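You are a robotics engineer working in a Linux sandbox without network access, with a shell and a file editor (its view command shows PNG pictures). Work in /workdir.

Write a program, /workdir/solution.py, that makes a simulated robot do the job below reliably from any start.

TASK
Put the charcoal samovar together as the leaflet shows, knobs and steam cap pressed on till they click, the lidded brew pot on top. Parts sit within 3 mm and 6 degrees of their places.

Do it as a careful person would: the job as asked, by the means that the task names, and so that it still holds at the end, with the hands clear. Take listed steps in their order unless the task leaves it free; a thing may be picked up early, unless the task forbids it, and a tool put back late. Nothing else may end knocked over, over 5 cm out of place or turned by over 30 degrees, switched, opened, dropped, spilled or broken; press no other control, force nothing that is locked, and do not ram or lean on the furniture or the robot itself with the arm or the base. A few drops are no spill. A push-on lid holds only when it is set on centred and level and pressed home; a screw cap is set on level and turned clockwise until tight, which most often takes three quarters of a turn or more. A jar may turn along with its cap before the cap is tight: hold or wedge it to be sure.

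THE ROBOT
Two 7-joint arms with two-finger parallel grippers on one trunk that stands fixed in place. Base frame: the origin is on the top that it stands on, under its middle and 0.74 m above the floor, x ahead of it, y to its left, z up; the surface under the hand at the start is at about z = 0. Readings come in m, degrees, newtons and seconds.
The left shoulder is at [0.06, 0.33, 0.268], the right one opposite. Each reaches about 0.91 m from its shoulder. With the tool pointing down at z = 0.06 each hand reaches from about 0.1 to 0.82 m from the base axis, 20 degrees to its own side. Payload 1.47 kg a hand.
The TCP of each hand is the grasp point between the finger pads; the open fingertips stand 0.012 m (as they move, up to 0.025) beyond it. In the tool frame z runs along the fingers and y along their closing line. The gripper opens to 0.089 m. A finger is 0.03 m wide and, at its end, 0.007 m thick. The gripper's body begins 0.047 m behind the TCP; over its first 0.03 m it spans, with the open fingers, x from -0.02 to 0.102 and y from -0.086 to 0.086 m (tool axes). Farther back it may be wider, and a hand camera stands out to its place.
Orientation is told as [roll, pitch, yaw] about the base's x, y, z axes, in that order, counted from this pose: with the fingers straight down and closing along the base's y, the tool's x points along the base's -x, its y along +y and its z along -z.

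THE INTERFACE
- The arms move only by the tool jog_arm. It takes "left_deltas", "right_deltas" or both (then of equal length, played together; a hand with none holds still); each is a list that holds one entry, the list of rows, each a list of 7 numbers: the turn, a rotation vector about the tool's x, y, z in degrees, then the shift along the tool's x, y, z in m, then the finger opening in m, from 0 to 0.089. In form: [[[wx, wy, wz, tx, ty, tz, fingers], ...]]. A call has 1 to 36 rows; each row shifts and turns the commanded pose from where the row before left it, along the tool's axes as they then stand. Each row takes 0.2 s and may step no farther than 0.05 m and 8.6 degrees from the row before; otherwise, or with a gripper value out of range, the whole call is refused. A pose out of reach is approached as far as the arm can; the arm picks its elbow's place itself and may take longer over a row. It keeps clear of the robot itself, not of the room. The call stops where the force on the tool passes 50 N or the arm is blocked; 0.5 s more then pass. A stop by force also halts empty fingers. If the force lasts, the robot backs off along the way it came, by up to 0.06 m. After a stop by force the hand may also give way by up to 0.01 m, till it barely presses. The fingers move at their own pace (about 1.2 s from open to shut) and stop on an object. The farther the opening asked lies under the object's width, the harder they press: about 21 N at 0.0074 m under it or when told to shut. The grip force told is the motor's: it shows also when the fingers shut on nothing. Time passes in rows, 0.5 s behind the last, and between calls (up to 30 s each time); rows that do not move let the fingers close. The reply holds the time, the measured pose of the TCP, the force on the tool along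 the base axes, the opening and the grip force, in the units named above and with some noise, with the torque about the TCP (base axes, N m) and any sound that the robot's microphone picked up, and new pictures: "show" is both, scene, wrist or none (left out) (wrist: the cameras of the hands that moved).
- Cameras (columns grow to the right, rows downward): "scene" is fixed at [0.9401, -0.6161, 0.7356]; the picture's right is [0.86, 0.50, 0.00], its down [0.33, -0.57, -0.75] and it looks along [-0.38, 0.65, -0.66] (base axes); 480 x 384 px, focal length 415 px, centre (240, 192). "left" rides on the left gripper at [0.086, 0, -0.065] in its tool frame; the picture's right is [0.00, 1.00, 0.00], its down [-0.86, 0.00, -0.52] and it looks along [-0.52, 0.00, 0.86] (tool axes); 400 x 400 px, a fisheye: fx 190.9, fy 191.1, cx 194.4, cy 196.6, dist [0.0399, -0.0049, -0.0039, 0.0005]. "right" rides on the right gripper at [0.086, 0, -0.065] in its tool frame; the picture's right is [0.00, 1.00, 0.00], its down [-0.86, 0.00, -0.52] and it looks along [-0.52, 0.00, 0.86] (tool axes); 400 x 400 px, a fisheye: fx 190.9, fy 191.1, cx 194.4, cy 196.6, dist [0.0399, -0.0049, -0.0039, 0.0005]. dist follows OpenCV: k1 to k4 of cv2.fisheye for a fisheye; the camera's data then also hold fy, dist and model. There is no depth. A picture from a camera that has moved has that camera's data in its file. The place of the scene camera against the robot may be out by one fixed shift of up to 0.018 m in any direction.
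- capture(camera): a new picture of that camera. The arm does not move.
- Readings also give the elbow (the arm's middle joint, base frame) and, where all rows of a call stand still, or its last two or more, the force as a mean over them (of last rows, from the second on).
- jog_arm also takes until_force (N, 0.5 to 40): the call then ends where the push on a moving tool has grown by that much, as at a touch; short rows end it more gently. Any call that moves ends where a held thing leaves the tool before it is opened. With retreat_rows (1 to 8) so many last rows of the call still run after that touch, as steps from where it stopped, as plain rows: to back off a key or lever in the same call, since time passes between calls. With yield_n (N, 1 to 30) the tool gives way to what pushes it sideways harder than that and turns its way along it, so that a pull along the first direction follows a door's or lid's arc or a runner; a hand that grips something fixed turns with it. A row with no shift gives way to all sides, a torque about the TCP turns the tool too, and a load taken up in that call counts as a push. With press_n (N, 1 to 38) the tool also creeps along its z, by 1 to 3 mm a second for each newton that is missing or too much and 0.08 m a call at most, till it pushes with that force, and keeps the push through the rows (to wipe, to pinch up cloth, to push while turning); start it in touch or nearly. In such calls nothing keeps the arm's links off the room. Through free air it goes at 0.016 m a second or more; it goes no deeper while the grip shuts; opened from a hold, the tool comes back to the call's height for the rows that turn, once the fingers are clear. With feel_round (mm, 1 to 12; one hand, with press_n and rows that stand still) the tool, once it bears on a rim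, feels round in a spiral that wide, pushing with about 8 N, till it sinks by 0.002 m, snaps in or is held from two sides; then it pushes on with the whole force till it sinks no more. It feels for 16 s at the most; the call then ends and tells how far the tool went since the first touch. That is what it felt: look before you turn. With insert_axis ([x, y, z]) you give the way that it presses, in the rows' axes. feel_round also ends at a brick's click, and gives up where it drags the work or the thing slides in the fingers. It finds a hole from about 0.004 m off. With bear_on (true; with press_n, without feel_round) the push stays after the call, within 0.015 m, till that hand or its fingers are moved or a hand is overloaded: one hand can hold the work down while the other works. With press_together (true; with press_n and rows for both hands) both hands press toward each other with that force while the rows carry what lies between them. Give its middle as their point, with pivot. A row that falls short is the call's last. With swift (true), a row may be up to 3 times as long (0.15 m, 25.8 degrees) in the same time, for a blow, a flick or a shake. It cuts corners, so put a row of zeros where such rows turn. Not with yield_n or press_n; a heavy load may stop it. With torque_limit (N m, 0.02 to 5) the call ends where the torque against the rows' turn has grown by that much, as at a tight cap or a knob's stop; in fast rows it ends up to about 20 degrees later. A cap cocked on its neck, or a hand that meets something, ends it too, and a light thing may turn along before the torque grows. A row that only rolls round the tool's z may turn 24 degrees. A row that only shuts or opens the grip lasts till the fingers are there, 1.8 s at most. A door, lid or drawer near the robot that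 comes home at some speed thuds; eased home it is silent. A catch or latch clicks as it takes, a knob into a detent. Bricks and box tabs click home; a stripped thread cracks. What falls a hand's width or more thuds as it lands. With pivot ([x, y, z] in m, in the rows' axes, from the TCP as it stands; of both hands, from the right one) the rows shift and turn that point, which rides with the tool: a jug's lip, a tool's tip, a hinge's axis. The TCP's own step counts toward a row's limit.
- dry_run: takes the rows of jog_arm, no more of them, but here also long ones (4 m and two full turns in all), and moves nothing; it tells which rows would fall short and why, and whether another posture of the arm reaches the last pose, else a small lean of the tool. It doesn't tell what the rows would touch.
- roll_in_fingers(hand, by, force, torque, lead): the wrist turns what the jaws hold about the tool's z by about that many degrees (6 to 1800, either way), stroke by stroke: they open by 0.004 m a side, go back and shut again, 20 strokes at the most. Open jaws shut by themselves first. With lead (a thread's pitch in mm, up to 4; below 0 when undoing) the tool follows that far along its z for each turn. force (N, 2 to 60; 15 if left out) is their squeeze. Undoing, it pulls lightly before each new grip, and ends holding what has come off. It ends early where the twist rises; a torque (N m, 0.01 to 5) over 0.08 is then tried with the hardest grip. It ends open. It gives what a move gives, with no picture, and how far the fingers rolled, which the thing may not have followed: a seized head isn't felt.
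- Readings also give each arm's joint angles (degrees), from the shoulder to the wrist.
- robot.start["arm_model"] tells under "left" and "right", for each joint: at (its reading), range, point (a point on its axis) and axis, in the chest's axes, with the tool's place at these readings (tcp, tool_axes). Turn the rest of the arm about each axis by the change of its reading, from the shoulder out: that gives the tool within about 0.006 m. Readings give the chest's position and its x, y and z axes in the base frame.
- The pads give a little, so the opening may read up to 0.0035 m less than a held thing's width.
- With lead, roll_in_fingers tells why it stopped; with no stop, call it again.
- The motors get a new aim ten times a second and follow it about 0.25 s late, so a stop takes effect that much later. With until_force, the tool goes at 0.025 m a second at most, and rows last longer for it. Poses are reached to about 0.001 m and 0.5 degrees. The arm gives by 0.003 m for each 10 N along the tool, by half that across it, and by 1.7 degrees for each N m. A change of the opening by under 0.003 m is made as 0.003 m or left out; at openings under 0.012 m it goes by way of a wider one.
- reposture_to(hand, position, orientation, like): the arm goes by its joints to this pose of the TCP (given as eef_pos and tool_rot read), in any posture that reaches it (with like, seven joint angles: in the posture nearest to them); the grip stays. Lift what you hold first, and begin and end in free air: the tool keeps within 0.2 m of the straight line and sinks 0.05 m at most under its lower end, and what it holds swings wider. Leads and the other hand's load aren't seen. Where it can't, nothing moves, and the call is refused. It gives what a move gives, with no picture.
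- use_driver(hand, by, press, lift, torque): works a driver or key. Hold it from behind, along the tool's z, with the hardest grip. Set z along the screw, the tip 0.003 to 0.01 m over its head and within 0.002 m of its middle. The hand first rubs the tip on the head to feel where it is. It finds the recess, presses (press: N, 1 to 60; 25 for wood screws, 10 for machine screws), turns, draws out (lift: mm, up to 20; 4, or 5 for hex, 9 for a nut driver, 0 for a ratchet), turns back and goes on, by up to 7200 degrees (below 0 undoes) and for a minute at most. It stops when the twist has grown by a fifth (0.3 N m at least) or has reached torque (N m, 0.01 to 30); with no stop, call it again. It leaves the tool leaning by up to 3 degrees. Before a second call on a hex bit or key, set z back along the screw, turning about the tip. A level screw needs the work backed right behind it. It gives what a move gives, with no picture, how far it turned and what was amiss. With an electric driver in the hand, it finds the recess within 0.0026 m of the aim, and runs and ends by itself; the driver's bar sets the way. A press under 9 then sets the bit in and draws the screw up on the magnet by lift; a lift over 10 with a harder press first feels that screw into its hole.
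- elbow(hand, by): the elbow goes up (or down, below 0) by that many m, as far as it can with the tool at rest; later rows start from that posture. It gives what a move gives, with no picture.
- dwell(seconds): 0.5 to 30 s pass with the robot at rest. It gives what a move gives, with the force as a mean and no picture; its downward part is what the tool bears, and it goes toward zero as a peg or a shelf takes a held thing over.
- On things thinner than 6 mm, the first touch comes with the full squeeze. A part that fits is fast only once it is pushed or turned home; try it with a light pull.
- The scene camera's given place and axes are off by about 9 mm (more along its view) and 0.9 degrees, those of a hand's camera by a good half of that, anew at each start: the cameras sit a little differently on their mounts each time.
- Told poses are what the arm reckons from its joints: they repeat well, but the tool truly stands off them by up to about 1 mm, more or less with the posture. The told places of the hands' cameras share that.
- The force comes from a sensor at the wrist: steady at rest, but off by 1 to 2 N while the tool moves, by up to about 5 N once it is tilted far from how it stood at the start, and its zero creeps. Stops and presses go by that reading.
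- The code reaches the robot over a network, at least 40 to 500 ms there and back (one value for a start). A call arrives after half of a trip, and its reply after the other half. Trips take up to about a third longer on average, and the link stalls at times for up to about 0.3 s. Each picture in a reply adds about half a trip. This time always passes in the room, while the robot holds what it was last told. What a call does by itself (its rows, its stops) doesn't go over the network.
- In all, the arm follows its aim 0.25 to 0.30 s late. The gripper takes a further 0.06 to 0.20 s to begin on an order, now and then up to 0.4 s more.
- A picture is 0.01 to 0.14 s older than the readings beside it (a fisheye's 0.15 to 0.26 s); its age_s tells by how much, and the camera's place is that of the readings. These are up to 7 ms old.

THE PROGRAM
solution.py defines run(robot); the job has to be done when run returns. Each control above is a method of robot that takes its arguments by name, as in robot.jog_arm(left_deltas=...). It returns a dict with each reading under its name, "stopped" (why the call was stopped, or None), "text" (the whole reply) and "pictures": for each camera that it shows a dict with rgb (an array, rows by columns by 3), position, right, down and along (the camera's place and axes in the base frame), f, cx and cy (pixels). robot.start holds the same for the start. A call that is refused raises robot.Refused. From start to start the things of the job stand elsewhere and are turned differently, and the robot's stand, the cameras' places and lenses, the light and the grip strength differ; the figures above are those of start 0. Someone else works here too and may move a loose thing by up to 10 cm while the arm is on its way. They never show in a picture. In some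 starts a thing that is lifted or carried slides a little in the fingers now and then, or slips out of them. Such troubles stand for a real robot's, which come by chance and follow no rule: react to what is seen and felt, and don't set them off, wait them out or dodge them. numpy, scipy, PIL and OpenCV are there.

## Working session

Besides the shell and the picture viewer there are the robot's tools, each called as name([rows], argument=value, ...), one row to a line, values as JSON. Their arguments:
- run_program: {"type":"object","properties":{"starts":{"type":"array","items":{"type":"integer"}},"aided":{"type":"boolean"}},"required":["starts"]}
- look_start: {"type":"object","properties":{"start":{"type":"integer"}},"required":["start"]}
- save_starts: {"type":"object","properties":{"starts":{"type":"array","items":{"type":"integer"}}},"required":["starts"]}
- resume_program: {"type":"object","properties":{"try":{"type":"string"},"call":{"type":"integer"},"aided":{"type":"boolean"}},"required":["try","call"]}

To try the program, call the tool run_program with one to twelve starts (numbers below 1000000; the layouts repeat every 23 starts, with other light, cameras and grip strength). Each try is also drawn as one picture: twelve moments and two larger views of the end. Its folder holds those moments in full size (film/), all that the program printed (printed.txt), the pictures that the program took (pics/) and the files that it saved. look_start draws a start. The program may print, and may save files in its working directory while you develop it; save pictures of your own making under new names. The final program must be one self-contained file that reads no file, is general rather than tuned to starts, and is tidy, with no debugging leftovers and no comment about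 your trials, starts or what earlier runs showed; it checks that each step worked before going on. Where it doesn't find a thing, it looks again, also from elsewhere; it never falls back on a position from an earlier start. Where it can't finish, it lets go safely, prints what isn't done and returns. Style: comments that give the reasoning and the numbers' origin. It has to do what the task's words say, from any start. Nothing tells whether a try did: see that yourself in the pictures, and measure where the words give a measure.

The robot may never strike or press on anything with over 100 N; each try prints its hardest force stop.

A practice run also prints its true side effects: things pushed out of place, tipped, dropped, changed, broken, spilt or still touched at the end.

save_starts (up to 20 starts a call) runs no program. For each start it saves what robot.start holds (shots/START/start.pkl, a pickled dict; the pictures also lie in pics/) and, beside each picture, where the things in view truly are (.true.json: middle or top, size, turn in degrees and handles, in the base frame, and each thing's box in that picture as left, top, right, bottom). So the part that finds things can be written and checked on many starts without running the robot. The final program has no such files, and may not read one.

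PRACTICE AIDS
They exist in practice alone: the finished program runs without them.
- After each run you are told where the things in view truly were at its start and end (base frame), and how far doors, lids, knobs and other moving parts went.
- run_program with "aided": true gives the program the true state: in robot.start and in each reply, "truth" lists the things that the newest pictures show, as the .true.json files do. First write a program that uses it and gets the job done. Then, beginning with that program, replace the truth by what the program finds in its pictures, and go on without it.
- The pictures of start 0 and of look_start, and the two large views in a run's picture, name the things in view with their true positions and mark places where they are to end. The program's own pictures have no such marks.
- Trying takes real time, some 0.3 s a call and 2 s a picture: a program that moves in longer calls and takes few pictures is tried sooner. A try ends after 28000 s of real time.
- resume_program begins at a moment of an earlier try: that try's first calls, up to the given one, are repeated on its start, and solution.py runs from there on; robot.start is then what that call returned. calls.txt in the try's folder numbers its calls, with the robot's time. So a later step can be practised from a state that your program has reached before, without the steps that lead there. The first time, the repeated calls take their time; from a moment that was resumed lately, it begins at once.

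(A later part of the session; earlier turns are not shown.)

run_program(starts=[26,36], aided=true)

```text
start 26: the program ran to its end; ended at 2164 s after 905 calls; force stops 0; side effects: none; picture: runs/021_start26/film.png
truly, at the start (base frame, m): charcoal samovar middle [0.631, -0.026, 0.075], turned 144.0 degrees; copper flue middle [0.524, -0.297, 0.07], turned -178.0 degrees; ring lid middle [0.401, 0.155, 0.026], turned 11.0 degrees; tap key middle [0.656, -0.414, 0.037], turned 5.0 degrees; wooden grip middle [0.578, -0.31, 0.019], turned -136.0 degrees; wooden grip middle [0.593, -0.206, 0.019], turned -151.0 degrees; samovar crown middle [0.494, 0.294, 0.027], turned 149.0 degrees; little brew pot middle [0.648, 0.197, 0.036], turned 27.0 degrees; brew pot lid middle [0.417, 0.347, 0.023], turned 178.0 degrees; black lid knob middle [0.574, -0.445, 0.011], turned -167.0 degrees; black lid knob middle [0.665, -0.309, 0.021], turned -89.0 degrees; steam cap middle [0.362, -0.255, 0.009], turned -173.0 degrees; samovar leaflet middle [0.192, -0.014, 0.133], turned 82.0 degrees; drying board middle [0.543, 0.238, 0.005], turned 91.0 degrees; polishing board middle [0.54, -0.315, 0.015], turned 90.0 degrees
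truly, at the end (base frame, m): charcoal samovar middle [0.632, -0.026, 0.075], turned 143.0 degrees; copper flue middle [0.614, -0.048, 0.126], turned -154.0 degrees; ring lid middle [0.615, -0.048, 0.159], turned 144.0 degrees; tap key middle [0.667, 0.022, 0.099], turned 143.0 degrees; wooden grip middle [0.686, -0.1, 0.126], turned 143.0 degrees; wooden grip middle [0.544, 0.003, 0.126], turned 143.0 degrees; samovar crown middle [0.494, 0.294, 0.027], turned 149.0 degrees; little brew pot middle [0.648, 0.197, 0.036], turned 27.0 degrees; brew pot lid middle [0.417, 0.347, 0.023], turned 178.0 degrees; black lid knob middle [0.574, -0.445, 0.011], turned -167.0 degrees; black lid knob middle [0.665, -0.309, 0.021], turned -89.0 degrees; steam cap middle [0.548, -0.357, 0.018], turned -37.0 degrees; gilt-rimmed glass middle [0.338, 0.535, 0.051], turned 90.0 degrees; glass holder middle [0.422, 0.508, 0.038], turned 90.0 degrees; gilt-rimmed glass middle [0.338, 0.655, 0.051], turned 90.0 degrees; glass board middle [0.38, 0.57, 0.005], turned 90.0 degrees
 0.] d[ 0.1 -0.7  0.9] tilt 96.3/96
[ 802  1912s]   taken w 16.8 grip 23.6 hover d[ 0.2 -0.3  0.9] tilt 96.4/96
[ 806  1920s]   load share 0.82 moved [0. 0. 0.] [0. 0. 0.] d[ 0.3 -0.7 -0.2] tilt 84.9/85
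[ 808  1926s]     touch 3 short by [-0.1 -0.2  8.6] F [-0.3  0.1  0.2]
[ 810  1929s]   put aside [ 531.8 -282.6   19.5] tilt 85
[ 810  1929s] -- step 5 steam cap
[ 823  1964s] examine steam cap [ 532.1 -281.1   19.1] merit 0.55 d[ 0.1 -0.1  1.1] tilt 98.6/96
[ 823  1964s] plan steam cap ASIDE tilt 85 right cost 0.2 lean 9 5 w 16.8 open 37 29 gcost 0.10
[ 831  1987s]   rest share 0.48 moved [-0.8 -0.1 -0.1] [0.  0.1 0. ] d[-0.1  0.7  1.1] tilt 98.8/96
[ 832  1990s]   taken w 16.8 grip 23.9 hover d[ 0.6 -0.   1.1] tilt 98.6/96
[ 836  1998s]   load share 0.55 moved [ 0.2 -0.2  1.5] [ 0.   0.7 -0. ] d[ 0.   0.8 -0.6] tilt 85.9/82
[ 838  2003s]     touch 3 short by [0.3 0.7 8.1] F [-0.6  0.2  0.2]
[ 840  2007s]   put aside [ 547.2 -356.7   19. ] tilt 85
[ 840  2007s] -- step 5 steam cap
[ 853  2028s] examine steam cap [ 548.  -356.1   19. ] merit 0.65 d[-0.  -0.1  1. ] tilt 97.0/96
[ 853  2028s] plan steam cap ASIDE tilt 85 right cost 0.1 lean 7 5 w 16.8 open 37 29 gcost 0.00
[ 861  2052s]   rest share 0.52 moved [-0.5 -0.2 -0. ] [ 0.  -0.3  0. ] d[-0.2  1.   0.9] tilt 96.8/96
[ 862  2055s]   taken w 16.8 grip 24.3 hover d[-0.   0.5  1. ] tilt 97.0/96
[ 866  2062s]   load share 0.45 moved [0. 0. 0.] [0. 0. 0.] d[0.  1.5 0.6] tilt 85.2/85
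[ 868  2067s]     touch 3 short by [-0.   0.   9.1] F [-0.5  0.4  0.4]
[ 870  2070s]   put aside [ 531.9 -282.3   20. ] tilt 85
[ 870  2070s] -- step 5 steam cap
[ 883  2107s] examine steam cap [ 532.1 -282.3   19.1] merit 0.58 d[ 0.1 -0.3  1.1] tilt 99.4/96
[ 883  2107s] plan steam cap ASIDE tilt 85 right cost 0.2 lean 9 5 w 16.8 open 37 29 gcost 0.10
[ 893  2138s]   rest share 0.49 moved [-1.4 -0.1 -0.2] [ 0. -0.  0.] d[0.1 0.9 0.1] tilt 99.5/96
[ 894  2140s]   taken w 16.8 grip 23.6 hover d[ 0.2 -0.5  0.1] tilt 99.4/96
[ 898  2149s]   load share 0.64 moved [0. 0. 0.] [0. 0. 0.] d[-0.6  0.6  0.3] tilt 85.1/82
[ 900  2154s]     touch 3 short by [ 0.9 -0.2  9.2] F [-0.2  0.4  0.6]
[ 902  2158s]   put aside [ 547.9 -357.5   20.1] tilt 85
Giving up: the steam cap could not be put in its place. Not in place: steam cap, lid knob, lid knob, crown, brew pot, pot lid
[ 905  2164s] END {'reposture_to': array([168. , 469.1, 530.7]), 'capture': array([194. , 152.2,   0. ]), 'jog_arm': array([ 543. , 1597.4, 1633.2])} pictures 194 cpu 254

start 36: the program ran to its end; ended at 1606 s after 757 calls; force stops 0; side effects: none; picture: runs/021_start36/film.png
truly, at the start (base frame, m): charcoal samovar middle [0.648, -0.05, 0.075], turned -2.0 degrees; copper flue middle [0.398, -0.312, 0.07], turned 30.0 degrees; ring lid middle [0.505, 0.293, 0.026], turned -1.0 degrees; tap key middle [0.637, -0.324, 0.037], turned 69.0 degrees; wooden grip middle [0.696, -0.294, 0.009], turned -172.0 degrees; wooden grip middle [0.489, -0.217, 0.019], turned -165.0 degrees; samovar crown middle [0.389, 0.346, 0.024], turned 157.0 degrees; little brew pot middle [0.417, 0.183, 0.036], turned 170.0 degrees; brew pot lid middle [0.656, 0.328, 0.023], turned 50.0 degrees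; black lid knob middle [0.554, -0.206, 0.021], turned -99.0 degrees; black lid knob middle [0.427, -0.231, 0.021], turned 86.0 degrees; steam cap middle [0.621, -0.24, 0.019], turned 32.0 degrees; samovar leaflet middle [0.2, -0.044, 0.133], turned 96.0 degrees; drying board middle [0.538, 0.241, 0.005], turned 87.0 degrees
truly, at the end (base frame, m): charcoal samovar middle [0.596, -0.051, 0.075], turned -3.0 degrees; ring lid middle [0.596, -0.023, 0.159], turned -3.0 degrees; tap key middle [0.592, -0.111, 0.099], turned -3.0 degrees; wooden grip middle [0.685, -0.028, 0.126], turned -3.0 degrees; wooden grip middle [0.509, -0.019, 0.126], turned -3.0 degrees; samovar crown middle [0.597, -0.022, 0.192], turned 58.0 degrees; little brew pot middle [0.596, -0.021, 0.225], turned -3.0 degrees; brew pot lid middle [0.597, -0.02, 0.257], turned -176.0 degrees; black lid knob middle [0.636, -0.025, 0.167], turned 9.0 degrees; black lid knob middle [0.556, -0.021, 0.167], turned 107.0 degrees; steam cap middle [0.599, 0.017, 0.165], turned 13.0 degrees; gilt-rimmed glass middle [0.338, 0.535, 0.051], turned 90.0 degrees; glass holder middle [0.422, 0.508, 0.038], turned 90.0 degrees; gilt-rimmed glass middle [0.338, 0.655, 0.051], turned 90.0 degrees; glass board middle [0.38, 0.57, 0.005], turned 90.0 degrees; glass holder middle [0.422, 0.628, 0.038], turned 90.0 degrees
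.61, 118.98]] d[-0.7  0.3  0. ] yaw-0.6
[ 673  1439s]     touch 3 short by [-0.2  0.2  7.5] F [-0.1 -0.8  0.9]
[ 680  1451s]   track True [[0.56, 2221.27], [0.5, 251.79]] d[-0.1 -0.5  0. ] yaw-0.9
[ 680  1451s]   sits True [-0.6  1.5 -0.3] deg 0.4 d[ 0.2  0.  -0.3] tilt 0.4/0
[ 680  1451s] DONE crown cpu 160
[ 680  1451s] -- step 9 brew pot
[ 691  1475s] examine brew pot [417.6 183.8  36. ] merit 0.77 d[ 0.6  0.8 -0. ] yaw-0.7
[ 691  1475s] plan brew pot seat left cost 0.1 lean 0 0 w 58.0 open 78 70 gcost 0.00
[ 699  1490s]   rest share 0.69 moved [-0.2  0.  -0.2] [ 0.4  0.1 -0.1] d[0.1 0.1 0.2] yaw0.4
[ 700  1492s]   taken w 55.9 grip 22.3 hover d[-0.   0.7 -0. ] yaw0.2
[ 704  1501s]   load share 0.68 moved [-1.3  0.2 -0.5] [0.3 0.2 0.8] d[ 1.1 -0.5  0.8] tilt 0.5/0 yaw-0.3
[ 704  1501s]   track True [[0.55, 1232.01], [0.44, 96.63]] d[-0.3 -0.5  0. ] yaw-0.8
[ 707  1505s]   load share 0.68 moved [-0.3  0.3  0.2] [ 0.2 -0.1 -0.4] d[ 0.9  0.2 -0.1] tilt 0.5/0 yaw0.1
[ 707  1505s]   track True [[0.53, 1162.65], [0.54, 92.27]] d[-0.4 -0.6  0. ] yaw-0.7
[ 711  1513s]     touch 3 short by [ 0.5 -0.   8.7] F [ 0.2 -0.7  0.8]
[ 718  1525s]   track True [[0.56, 1875.79], [0.47, 225.13]] d[-1.3 -0.   0. ] yaw-0.7
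[ 718  1525s]   sits True [ 0.9 -0.7 -0.3] deg 0.4 d[ 0.9 -0.2 -0.3] tilt 0.4/0 yaw-0.6
[ 718  1525s] DONE brew pot cpu 169
[ 718  1525s] -- step 10 pot lid
[ 729  1550s] examine pot lid [657.4 328.1  23. ] merit 0.81 d[1.4 0.1 0. ]
[ 729  1550s] plan pot lid seat left cost 0.1 lean 0 0 w 13.6 open 34 26 gcost 0.00
[ 740  1567s]   rest share 0.48 moved [-0.7 -0.1 -0. ] [ 0.1 -0.   0. ] d[0.6 0.1 0. ]
[ 741  1569s]   taken w 14.1 grip 22.9 hover d[ 0.8 -0.7  0. ]
[ 745  1579s]   load share 0.18 moved [-0.   0.1  5.3] [-0.1 -0.1 -0. ] d[ 0.5 -1.5 -2.8] tilt 0.2/0
[ 745  1579s]   track True [[0.6, 1332.6], [0.53, 89.4]] d[-0.7  0.5  0. ] yaw-0.7
[ 747  1582s]   load share 0.38 moved [0.4 0.2 4.1] [-0.1  0.3 -0. ] d[ 0.6 -0.5 -1.1] tilt 0.3/0
[ 747  1582s]   track True [[0.64, 1304.37], [0.57, 97.19]] d[-0.8  0.3  0. ] yaw-0.6
[ 749  1587s]     touch 3 short by [-0.1 -0.1  6.8] F [ 0.1 -0.7  0.7]
[ 756  1600s]   track True [[0.58, 2547.63], [0.46, 189.22]] d[-0.8 -0.2  0. ] yaw-0.6
[ 756  1600s]   sits True [ 0.4  1.  -0.2] deg 0.3 d[ 0.7 -0.5 -0.2] tilt 0.3/0
[ 756  1600s] DONE pot lid cpu 178
[ 757  1606s] END {'reposture_to': array([153. , 456.5, 513.7]), 'capture': array([172., 110.,   0.]), 'jog_arm': array([ 432. , 1093.1, 1092. ])} pictures 172 cpu 178
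```

```bash
cd /workdir && grep -vE "track True|  rest | load share" runs/021_start26/printed.txt | cut -c1-190 | sed -n 1,110p
```

```text
[  23    35s] calibrated left [ 1.2 -0.  -4.3] [-0.2 -0.3  0.5] [[0.66, 5627.51], [0.65, 1018.96]] d[-0.5  0.4 -0. ] yaw-0.3
[  47    79s] calibrated right [-1.6 -2.2  7.8] [ 0.3  0.2 -0.2] [[0.67, 5963.3], [0.6, 1070.35]] d[ 0.9 -0.4  0. ] yaw-0.6
[  47    79s]    samovar [614.9 -49.2  75. ] tilt 0 yaw 143
[  47    79s]    leaflet [206.7 -17.3 132.5] tilt 0 yaw 86
[  47    79s]    holders and rails [ 540.3 -315.8   19.5] tilt 0 yaw 90
[  47    79s]    board [ 540.3 -315.8    5. ] tilt 0 yaw 90
[  47    79s]    board [541.2 237.3   5. ] tilt 0 yaw 91
[  47    79s]    ring lid [401.  154.8  26. ] tilt 1 yaw -12
[  47    79s]    flue [ 523.7 -297.5   69.4] tilt 0 yaw -10
[  47    79s]    brew pot [647.5 198.   36.2] tilt 1 yaw 27
[  47    79s]    crown [493.1 293.5  26.8] tilt 1 yaw 4
[  47    79s]    pot lid [416.1 347.1  23.2] tilt 1 yaw -3
[  47    79s]    tap key [ 656.  -414.8   36.2] tilt 1 yaw -174
[  47    79s]    wooden grip [ 593.2 -206.2   17.9] tilt 89 yaw 29
[  47    79s]    wooden grip [ 578.  -310.5   18.1] tilt 90 yaw 45
[  47    79s]    lid knob [ 574.  -446.3    9.6] tilt 4 yaw -3
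[  47    79s]    lid knob [ 665.  -309.9   19.5] tilt 3 yaw 12
[  47    79s]    steam cap [ 361.2 -256.3   11.7] tilt 11 yaw 0
[  47    79s] -- step 0 wooden grip
[  58   135s] examine wooden grip [ 593.1 -206.4   19.1] merit 0.65 d[ 0.1 -0.4  0.1] yaw0.3 tilt 0.9
[  58   135s] plan wooden grip seat right cost 0.6 lean 1 15 w 18.000000000000004 open 38 30 gcost 0.10
[  68   160s]   taken w 18.2 grip 23.2 hover d[ 0.2 -0.3  0.1] yaw0.2 tilt 0.9
[  78   179s]     touch 3 short by [-0.6 -0.2  8.1] F [ 0.5  1.  -0.6]
[  89   198s]   sits True [-0.3  0.6  0.6] deg 0.5 d[ 0.2 -0.7  0.2] yaw0.0 tilt 0.2
[  89   198s] DONE wooden grip cpu 45
[  89   198s] -- step 1 wooden grip
[ 101   230s] examine wooden grip [ 577.2 -311.6   19.1] merit 0.70 d[ 0.2 -0.6  0.1] yaw-0.0 tilt 0.5
[ 101   230s] plan wooden grip ASIDE tilt 90 right cost 0.8 lean 19 20 w 18.000000000000004 open 38 30 gcost 0.21
[ 110   251s]   taken w 17.5 grip 24.3 hover d[ 0.1 -0.8  0.1] yaw0.2 tilt 0.5
[ 116   266s]     touch 3 short by [0.4 0.1 8.8] F [-0.2  0.9  0.1]
[ 118   270s]   put aside [ 531.5 -386.7   19.8] tilt 90
[ 118   270s] -- step 1 wooden grip
[ 131   300s] examine wooden grip [ 531.9 -386.6   19. ] merit 0.71 d[-0.1 -0.6  0. ] yaw0.2 tilt 0.2
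[ 131   300s] plan wooden grip seat right cost 0.6 lean 10 18 w 18.000000000000004 open 38 30 gcost 0.10
[ 141   323s]   taken w 17.5 grip 24.2 hover d[-1.  -0.2  0. ] yaw0.1 tilt 0.2
[ 150   338s]     touch 3 short by [ 0.4 -0.7 17.4] F [-0.1  0.2 -0.8]
[ 151   341s]     touch 8 short by [ 0.4 -0.2  8.8] F [ 0.2 -0.4  0.6]
[ 162   357s]   sits True [ 0.5 -1.5  0.6] deg 0.2 d[ 0.2 -0.6  0.2] yaw-0.8 tilt -0.2
[ 162   357s] DONE wooden grip cpu 54
[ 162   357s] -- step 2 tap key
[ 173   384s] examine tap key [ 656.3 -414.7   36.6] merit 0.69 d[ 0.3 -0.7 -0.4] yaw-0.2
[ 173   384s] plan tap key seat right cost 0.6 lean 10 10 w 31.8 open 52 44 gcost 0.50
[ 183   407s]   taken w 32.0 grip 24.2 hover d[-0.7 -0.8 -0.4] tilt 0.0/1 yaw0.0
[ 193   427s]     touch 3 short by [-0.   0.2 22.4] F [-0.2  0.4 -0.9]
[ 194   431s]     touch 8 short by [-0.  -0.1  7.4] F [-0.7  0.7  0. ]
[ 205   452s]   sits True [ 0.  -0.2 -1. ] deg 2.2 d[ 1.  -0.1 -0.8] tilt 2.1/0 yaw-0.3
[ 205   452s] DONE tap key cpu 60
[ 205   452s] -- step 3 flue
[ 213   468s] examine flue [ 524.3 -297.5   70. ] merit 0.79 d[ 0.3 -0.5  0. ]
[ 213   468s] plan flue seat right cost 0.2 lean 0 0 w 32.0 open 52 44 gcost 0.20
[ 222   487s]   taken w 31.4 grip 23.7 hover d[ 0.5 -0.2  0. ]
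[ 229   504s]     touch 3 short by [0.  0.6 8.1] F [ 0.   0.6 -0.2]
[ 236   515s]   sits True [ 0.5  0.3 -0.5] deg 0.4 d[ 0.5 -1.  -0.1] tilt 0.4/0
[ 236   515s] DONE flue cpu 65
[ 236   515s] -- step 4 ring lid
[ 248   539s] examine ring lid [400.4 155.   26. ] merit 0.67 d[-0.6 -0.   0. ] yaw-0.2
[ 248   539s] plan ring lid seat right cost 0.1 lean 0 0 w 43.2 open 63 55 gcost 0.00
[ 261   574s]   taken w 42.9 grip 23.6 hover d[ 0.7 -0.5  0. ] yaw-0.2
[ 271   598s]     touch 3 short by [-0.1  0.2  8.1] F [ 0.1  0.2 -0.7]
[ 285   620s]   sits True [ 0.2 -0.1  0.2] deg 1.9 d[ 0.2 -0.7  0.2] tilt 0.2/0 yaw1.2
[ 285   620s] DONE ring lid cpu 82
[ 285   620s] -- step 5 steam cap
[ 297   653s] examine steam cap [ 362.5 -255.4    8.9] merit 0.56 d[ 0.5 -0.4 -0.1] tilt 180.0/180
[ 297   653s] plan steam cap ASIDE tilt 119 right cost 1.5 lean 30 30 w 16.8 open 37 29 gcost 0.30
[ 306   678s]   taken w 15.8 grip 24.1 hover d[ 0.2 -0.6 -0.1] tilt 180.0/180
[ 312   697s]     touch 3 short by [-0.4  0.9  5.7] F [-1.   0.2 -0.3]
[ 314   701s]   put aside [ 531.6 -251.5   17.6] tilt 120
[ 314   701s] -- step 5 steam cap
[ 327   741s] examine steam cap [ 532.7 -247.8   19. ] merit 0.56 d[ 0.7 -0.8  1. ] tilt 97.4/96
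[ 327   741s] plan steam cap ASIDE tilt 85 right cost 0.2 lean 7 5 w 16.8 open 37 29 gcost 0.00
[ 339   777s]   taken w 16.8 grip 23.7 hover d[-0.3 -1.1  1. ] tilt 97.4/96
[ 345   795s]     touch 3 short by [-0.1  0.3  9. ] F [-0.5  0.2 -0.2]
[ 347   798s]   put aside [ 561.6 -372.1   19.9] tilt 85
[ 347   798s] -- step 5 steam cap
[ 360   819s] examine steam cap [ 563.1 -373.2   19.1] merit 0.61 d[ 0.1 -0.2  1.1] tilt 98.7/96
[ 360   819s] plan steam cap ASIDE tilt 85 right cost 0.3 lean 9 5 w 16.8 open 37 29 gcost 0.10
[ 371   846s]   taken w 16.8 grip 24.2 hover d[0.  0.4 1.1] tilt 98.7/97
[ 377   864s]     touch 3 short by [0.3 0.1 9. ] F [-0.9  0.1 -0.2]
[ 379   867s]   put aside [ 547.3 -237.4   20. ] tilt 85
[ 379   867s] -- step 5 steam cap
[ 392   906s] examine steam cap [ 553.1 -238.2   19. ] merit 0.64 d[ 0.1 -0.2  1. ] tilt 98.1/96
[ 392   906s] plan steam cap ASIDE tilt 85 right cost 0.3 lean 8 5 w 16.8 open 37 29 gcost 0.10
[ 401   934s]   taken w 16.8 grip 23.8 hover d[0.3 0.2 1. ] tilt 98.1/96
[ 407   951s]     touch 3 short by [ 0.5 -0.8  9.1] F [-0.8  0.  -0.2]
[ 409   955s]   put aside [ 547.2 -373.2   20. ] tilt 85
[ 409   955s] -- step 5 steam cap
[ 422   975s] examine steam cap [ 548.  -373.9   19.1] merit 0.64 d[0.  0.1 1.1] tilt 99.2/96
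[ 422   975s] plan steam cap ASIDE tilt 85 right cost 0.3 lean 9 5 w 16.8 open 37 29 gcost 0.10
[ 431  1001s]   taken w 16.8 grip 23.1 hover d[-0.1 -0.2  1.1] tilt 99.2/96
[ 437  1020s]     touch 3 short by [-0.2  0.4  9.1] F [-0.3 -0.1 -0.6]
[ 439  1024s]   put aside [ 547. -252.   20.] tilt 85
[ 439  1024s] -- step 5 steam cap
[ 452  1063s] examine steam cap [ 547.4 -253.6   19. ] merit 0.60 d[ 0.4 -0.6  1. ] tilt 97.3/96
[ 452  1063s] plan steam cap ASIDE tilt 85 right cost 0.2 lean 7 5 w 16.8 open 37 29 gcost 0.00
[ 461  1092s]   taken w 16.8 grip 24.0 hover d[-0.9 -1.1 -0. ] tilt 97.3/97
[ 467  1110s]     touch 3 short by [-0.   0.3  8.9] F [-0.6  0.1 -0.2]
[ 469  1113s]   put aside [ 561.8 -372.2   19.8] tilt 85
[ 469  1113s] -- step 5 steam cap
[ 482  1134s] examine steam cap [ 561.1 -373.2   19.1] merit 0.57 d[ 0.1 -0.2  1.1] tilt 99.0/96
[ 482  1134s] plan steam cap ASIDE tilt 85 right cost 0.3 lean 9 5 w 16.8 open 37 29 gcost 0.10
[ 492  1161s]   taken w 16.8 grip 24.0 hover d[ 0.1 -0.9  1.1] tilt 99.0/96
[ 498  1179s]     touch 3 short by [ 0.3 -0.4  9.1] F [-1.   0.4 -0.2]
[ 500  1182s]   put aside [ 547.2 -237.8   20. ] tilt 85
[ 500  1182s] -- step 5 steam cap
[ 513  1221s] examine steam cap [ 548.  -239.    19.1] merit 0.63 d[ 0.  -0.   1.1] tilt 98.7/96
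[ 513  1221s] plan steam cap ASIDE tilt 85 right cost 0.3 lean 9 5 w 16.8 open 37 29 gcost 0.10
[ 522  1254s]   taken w 16.8 grip 23.9 hover d[ 0.2 -0.4  1.1] tilt 98.7/95
[ 528  1275s]     touch 3 short by [-0.1 -0.2 11.1] F [-0.7  0.6 -0.5]
[ 530  1278s]   put aside [ 546.6 -357.5   22. ] tilt 85
[ 530  1278s] -- step 5 steam cap
```

```bash
cd /workdir && grep -vE "track True|  rest | load share|  press " runs/021_start36/printed.txt | cut -c1-190
```

```text
[  24    31s] calibrated left [-1.8  2.2 -3.9] [-0.3 -0.8  0.4] [[0.61, 5843.73], [0.6, 1023.06]] d[0.1 0.4 0. ] yaw-0.1
[  48    72s] calibrated right [ 1.1 -2.7 -0.8] [-0.1 -0.4  0.3] [[0.72, 5887.26], [0.66, 1015.11]] d[-0.3 -1.2 -0. ] yaw0.3
[  48    72s]    samovar [597.6 -23.9  75. ] tilt 0 yaw -4
[  48    72s]    leaflet [195.1 -46.2 132.5] tilt 0 yaw 96
[  48    72s]    holders and rails [ 538.9 -319.    19.5] tilt 0 yaw 90
[  48    72s]    board [ 538.9 -319.     5. ] tilt 0 yaw 90
[  48    72s]    board [538.6 240.9   5. ] tilt 0 yaw 86
[  48    72s]    ring lid [505.2 293.5  24.2] tilt 1 yaw -30
[  48    72s]    flue [ 397.7 -313.6   70.2] tilt 0 yaw 7
[  48    72s]    brew pot [416.9 184.6  35.9] tilt 1 yaw 170
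[  48    72s]    crown [389.7 347.   23.5] tilt 24 yaw 1
[  48    72s]    pot lid [658.4 328.3  23. ] tilt 0 yaw 8
[  48    72s]    tap key [ 637.4 -325.1   36.2] tilt 1 yaw 69
[  48    72s]    wooden grip [ 489.1 -218.8   17.9] tilt 90 yaw 14
[  48    72s]    wooden grip [ 696.1 -295.     7.9] tilt 90 yaw 9
[  48    72s]    lid knob [ 426.9 -232.6   19. ] tilt 0 yaw -28
[  48    72s]    lid knob [ 554.2 -207.    19.3] tilt 1 yaw 1
[  48    72s]    steam cap [ 621.3 -240.6   17.9] tilt 4 yaw 23
[  48    72s] -- step 0 wooden grip
[  59   129s] examine wooden grip [ 695.7 -295.2    9.1] merit 0.68 d[-0.3 -1.2  0.1] yaw-0.1 tilt 0.6
[  59   129s] plan wooden grip ASIDE tilt 90 right cost 7.7 lean 1 15 w 55.0 open 66 67 gcost 2.14
[  68   151s]   taken w 54.7 grip 22.7 hover d[-1.1 -0.4  0.1] yaw-0.8 tilt 0.6
[  74   168s]     touch 3 short by [ 0.8 -0.2  8.9] F [0.1 0.3 0.5]
[  76   172s]   put aside [524.9 155.6  19.9] tilt 90
[  76   172s] -- step 0 wooden grip
[  90   205s] examine wooden grip [525.3 156.5  19. ] merit 0.62 d[ 1.3 -0.5  0. ] yaw-1.2 tilt -0.1
[  90   205s] plan wooden grip seat left cost 2.8 lean 20 20 w 18.000000000000004 open 38 25 gcost 0.21
[  99   226s]   taken w 17.5 grip 23.1 hover d[ 0.8 -1.   0. ] yaw0.4 tilt -0.1
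Trying again: the wooden grip cannot be put down the way it is held.
[ 105   244s]     touch 3 short by [0.6 0.4 8.1] F [-0.4  0.2  0.5]
[ 107   247s]   put aside [554.6 154.2  19.1] tilt 90
[ 107   247s] -- step 0 wooden grip
[ 120   278s] examine wooden grip [555.5 154.7  19.2] merit 0.66 d[0.5 0.7 0.2] yaw-1.1 tilt -0.7
[ 120   278s] plan wooden grip seat right cost 1.1 lean 11 10 w 18.000000000000004 open 38 25 gcost 0.10
[ 131   304s]   taken w 17.5 grip 23.1 hover d[-0.3 -0.3  0.2] yaw0.3 tilt -0.7
[ 141   320s]     touch 3 short by [0.5 0.4 9.1] F [ 0.3 -0.2  0.7]
[ 152   339s]   sits True [0.2 0.3 0.6] deg 0.4 d[-0.3 -0.8  0.2] yaw0.0 tilt -0.1
[ 152   339s] DONE wooden grip cpu 56
[ 152   339s] -- step 1 wooden grip
[ 163   367s] examine wooden grip [ 489.2 -218.3   19.2] merit 0.77 d[ 0.2 -1.3  0.2] yaw0.0 tilt 0.7
[ 163   367s] plan wooden grip seat right cost 0.7 lean 9 18 w 18.000000000000004 open 38 30 gcost 0.10
[ 175   392s]   taken w 17.5 grip 22.1 hover d[ 1.3 -0.2  0.2] yaw-0.4 tilt 0.7
[ 177   396s] HEARD thud
Trying again: the wooden grip slipped out of the fingers.
[ 177   396s] -- step 1 wooden grip
[ 189   429s] examine wooden grip [ 512.  -164.1   27.3] merit 0.00 d[-67.  -17.1  18.3] yaw-28.5 tilt 74.6
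[ 189   429s] SOUGHT wooden grip [ 579.1 -148.1    9.5]
[ 201   461s] examine wooden grip [ 578.7 -148.3    9.3] merit 0.64 d[-0.3 -1.3  0.3] yaw-1.0 tilt 1.4
[ 201   461s] plan wooden grip ASIDE tilt 90 right cost 2.3 lean 10 10 w 55.0 open 75 67 gcost 1.60
[ 211   482s]   taken w 55.1 grip 22.4 hover d[-0.1 -1.6  0.3] yaw-0.5 tilt 1.4
[ 217   500s]     touch 3 short by [0.1 0.3 9.1] F [-0.3  0.1  0.9]
[ 219   503s]   put aside [ 545.  -359.6   20.1] tilt 90
[ 219   503s] -- step 1 wooden grip
[ 232   530s] examine wooden grip [ 544.  -359.8   19.1] merit 0.80 d[ 0.  -0.8  0.1] yaw0.2 tilt -0.5
[ 232   530s] plan wooden grip seat right cost 0.3 lean 0 15 w 18.000000000000004 open 38 30 gcost 0.00
[ 241   548s]   taken w 17.5 grip 22.4 hover d[-0.3 -1.   0.1] yaw0.0 tilt -0.5
[ 252   567s]     touch 3 short by [-0.6  0.3 10.3] F [0.2 0.5 1. ]
[ 263   585s]   sits True [ 0.3 -1.2  0.9] deg 0.7 d[ 0.  -1.5  0.5] yaw-0.9 tilt -0.6
[ 263   585s] DONE wooden grip cpu 70
[ 263   585s] -- step 2 tap key
[ 275   612s] examine tap key [ 636.8 -324.9   36.6] merit 0.68 d[-0.2 -0.9 -0.4] yaw-0.7
[ 275   612s] plan tap key seat right cost 0.5 lean 0 0 w 31.8 open 52 44 gcost 0.50
[ 284   630s]   taken w 31.9 grip 22.2 hover d[ 0.1 -0.9 -0.4] yaw-0.7
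[ 295   650s]     touch 3 short by [-0.1  0.4 22.2] F [-0.2  2.5  1.1]
[ 296   653s]     touch 8 short by [0.1 0.2 7. ] F [0.2 1.4 1.4]
[ 307   670s]   sits True [ 0.2 -0.1 -0.2] deg 2.1 d[ 0.4 -1.  -0. ] tilt 2.1/0 yaw-0.6
[ 307   670s] DONE tap key cpu 76
[ 307   670s] -- step 3 flue
[ 315   683s] examine flue [ 397.8 -312.7   70. ] merit 0.78 d[-0.2 -0.7  0. ]
[ 315   683s] plan flue seat right cost 0.2 lean 0 0 w 32.0 open 52 44 gcost 0.20
[ 324   700s]   taken w 31.5 grip 22.4 hover d[ 0.1 -0.6  0. ]
[ 332   719s]     touch 3 short by [0.1 1.  8.1] F [0.3 0.5 1.2]
[ 342   737s]   sits True [-0.5 -0.1 -0.1] deg 0.3 d[-0.1 -0.9  0.3] tilt 0.3/0
[ 342   737s] DONE flue cpu 82
[ 342   737s] -- step 4 ring lid
[ 350   753s] examine ring lid [506.3 292.9  26. ] merit 0.61 d[ 1.3 -0.1 -0. ] yaw-0.2
[ 350   753s] plan ring lid seat left cost 0.1 lean 0 0 w 43.2 open 63 55 gcost 0.00
[ 360   776s]   taken w 42.9 grip 22.6 hover d[ 1.2 -0.1 -0. ] yaw-0.1
[ 370   797s]     touch 3 short by [0.1 0.  7.4] F [ 0.3 -0.1  1.1]
[ 384   817s]   sits False [-0.1 -0.5 -0.2] deg 5.0 d[ 0.5  0.3 -0.2] yaw-0.7
Trying again: the ring lid does not sit right.
[ 384   817s] -- step 4 ring lid
[ 391   832s] examine ring lid [598.1 -23.6 158.8] merit 0.70 d[ 1.1  0.4 -0.2] yaw-0.7
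[ 391   832s]   sits False [ 0.4 -0.3 -0.2] deg 5.0 d[ 1.1  0.4 -0.2] yaw-0.7
[ 391   832s] plan ring lid seat left cost 0.2 lean 0 0 w 43.2 open 63 55 gcost 0.00
[ 398   849s]   taken w 41.4 grip 22.6 hover d[ 1.2 -0.1 -0.2] yaw-0.3
[ 409   867s]     touch 3 short by [-0.6  0.4  8.6] F [ 0.6 -1.1  0.7]
[ 423   890s]   sits True [-0.1  0.7 -0.1] deg 0.5 d[ 0.9 -0.4 -0.1] tilt 0.4/0 yaw0.5
[ 423   890s] DONE ring lid cpu 114
[ 423   890s] -- step 5 steam cap
[ 436   934s] examine steam cap [ 621.2 -240.7   18.9] merit 0.80 d[ 0.2 -0.7 -0.1]
[ 436   934s] plan steam cap seat right cost 0.5 lean 0 0 w 16.8 open 37 29 gcost 0.21
[ 445   960s]   taken w 16.7 grip 23.1 hover d[ 0.2 -0.9 -0.1]
[ 455   977s]     touch 3 short by [-0.1 -0.5  9.4] F [0.3 0.1 1.1]
[ 462   991s]     touch 3 short by [0.2 0.7 5. ] F [0.7 0.6 1.5]
[ 466   995s] HEARD snap
[ 468   998s] DONE steam cap cpu 121
[ 468   998s] -- step 6 lid knob
[ 481  1038s] examine lid knob [ 554.3 -206.5   20.5] merit 0.82 d[ 0.3 -0.5 -0.5]
[ 481  1038s] plan lid knob seat right cost 0.1 lean 0 0 w 19.6 open 40 32 gcost 0.00
[ 491  1064s]   taken w 19.4 grip 22.9 hover d[ 0.2 -0.5 -0.5]
[ 500  1080s]     touch 3 short by [-0.4 -0.4  8.9] F [0.2 0.1 1.4]
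[ 507  1095s]     touch 3 short by [0.2 0.9 5. ] F [0.2 0.4 1.8]
[ 512  1100s] HEARD snap
[ 514  1103s] DONE lid knob cpu 127
[ 514  1103s] -- step 7 lid knob
[ 527  1135s] examine lid knob [ 427.1 -232.    20.5] merit 0.80 d[ 0.1 -1.  -0.5]
[ 527  1135s] plan lid knob seat right cost 0.2 lean 0 0 w 19.6 open 40 32 gcost 0.11
[ 536  1157s]   taken w 19.8 grip 22.6 hover d[-0.6  0.3 -0.5]
[ 545  1172s]     touch 3 short by [-0.1  0.2  7.8] F [0.5 0.5 0.9]
[ 553  1191s]     touch 3 short by [0.2 0.7 5. ] F [0.4 0.  1.1]
[ 557  1195s] HEARD snap
[ 559  1199s] DONE lid knob cpu 134
[ 559  1199s] -- step 8 crown
[ 568  1216s] examine crown [390.2 346.7  24.4] merit 0.58 d[1.2 0.7 0.4] tilt 24.1/24
[ 568  1216s] plan crown seat left cost 1.0 lean 7 20 w 58.0 open 78 70 gcost 0.00
[ 579  1237s]   taken w 57.8 grip 22.3 hover d[ 1.2 -0.1  0.4] tilt 24.1/24
Trying again: the crown slipped out of the fingers.
[ 580  1239s] -- step 8 crown
[ 587  1251s] examine crown [355.4 365.5  32.3] merit 0.00 truth?
[ 587  1251s] SOUGHT crown [288.2 392.1  16.8]
[ 596  1267s] examine crown [287.7 391.5  17. ] merit 0.60 truth?
[ 596  1267s] plan crown ASIDE tilt 85 left cost 2.3 lean 40 57 w 43.8 open 64 56 gcost 0.71
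[ 606  1287s]   taken w 42.2 grip 21.3 hover d[ 3.2  1.  -0. ] tilt 180.0/180
[ 612  1304s]     touch 3 short by [ 0.1  0.2 11.2] F [ 0.8 -0.8  0.1]
[ 614  1307s]   put aside [513.1 296.9  41.6] tilt 85
[ 614  1307s] -- step 8 crown
[ 623  1324s] examine crown [524.9 294.6  36.7] merit 0.53 d[0.9 0.6 0.7] tilt 67.9/68
[ 623  1324s] plan crown ASIDE tilt 0 left cost 0.7 lean 38 30 w 58.0 open 78 70 gcost 0.00
[ 634  1346s]   taken w 57.8 grip 22.6 hover d[-0.5  1.8  0.7] tilt 67.9/68
[ 640  1364s]     touch 3 short by [ 0.2 -0.7  8.9] F [ 0.1 -0.6  0.8]
[ 642  1368s]   put aside [566.4 187.5  27.9] tilt 0
[ 642  1368s] -- step 8 crown
[ 655  1402s] examine crown [565.8 187.3  27. ] merit 0.63 d[ 0.8  0.3 -0. ]
[ 655  1402s] plan crown seat left cost 0.0 lean 0 0 w 58.0 open 78 70 gcost 0.00
[ 664  1421s]   taken w 58.1 grip 22.0 hover d[-0.  -0.7 -0. ]
[ 673  1439s]     touch 3 short by [-0.2  0.2  7.5] F [-0.1 -0.8  0.9]
[ 680  1451s]   sits True [-0.6  1.5 -0.3] deg 0.4 d[ 0.2  0.  -0.3] tilt 0.4/0
[ 680  1451s] DONE crown cpu 160
[ 680  1451s] -- step 9 brew pot
[ 691  1475s] examine brew pot [417.6 183.8  36. ] merit 0.77 d[ 0.6  0.8 -0. ] yaw-0.7
[ 691  1475s] plan brew pot seat left cost 0.1 lean 0 0 w 58.0 open 78 70 gcost 0.00
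[ 700  1492s]   taken w 55.9 grip 22.3 hover d[-0.   0.7 -0. ] yaw0.2
[ 711  1513s]     touch 3 short by [ 0.5 -0.   8.7] F [ 0.2 -0.7  0.8]
[ 718  1525s]   sits True [ 0.9 -0.7 -0.3] deg 0.4 d[ 0.9 -0.2 -0.3] tilt 0.4/0 yaw-0.6
[ 718  1525s] DONE brew pot cpu 169
[ 718  1525s] -- step 10 pot lid
[ 729  1550s] examine pot lid [657.4 328.1  23. ] merit 0.81 d[1.4 0.1 0. ]
[ 729  1550s] plan pot lid seat left cost 0.1 lean 0 0 w 13.6 open 34 26 gcost 0.00
[ 741  1569s]   taken w 14.1 grip 22.9 hover d[ 0.8 -0.7  0. ]
[ 749  1587s]     touch 3 short by [-0.1 -0.1  6.8] F [ 0.1 -0.7  0.7]
[ 756  1600s]   sits True [ 0.4  1.  -0.2] deg 0.3 d[ 0.7 -0.5 -0.2] tilt 0.3/0
[ 756  1600s] DONE pot lid cpu 178
[ 757  1606s] END {'reposture_to': array([153. , 456.5, 513.7]), 'capture': array([172., 110.,   0.]), 'jog_arm': array([ 432. , 1093.1, 1092. ])} pictures 172 cpu 178
```

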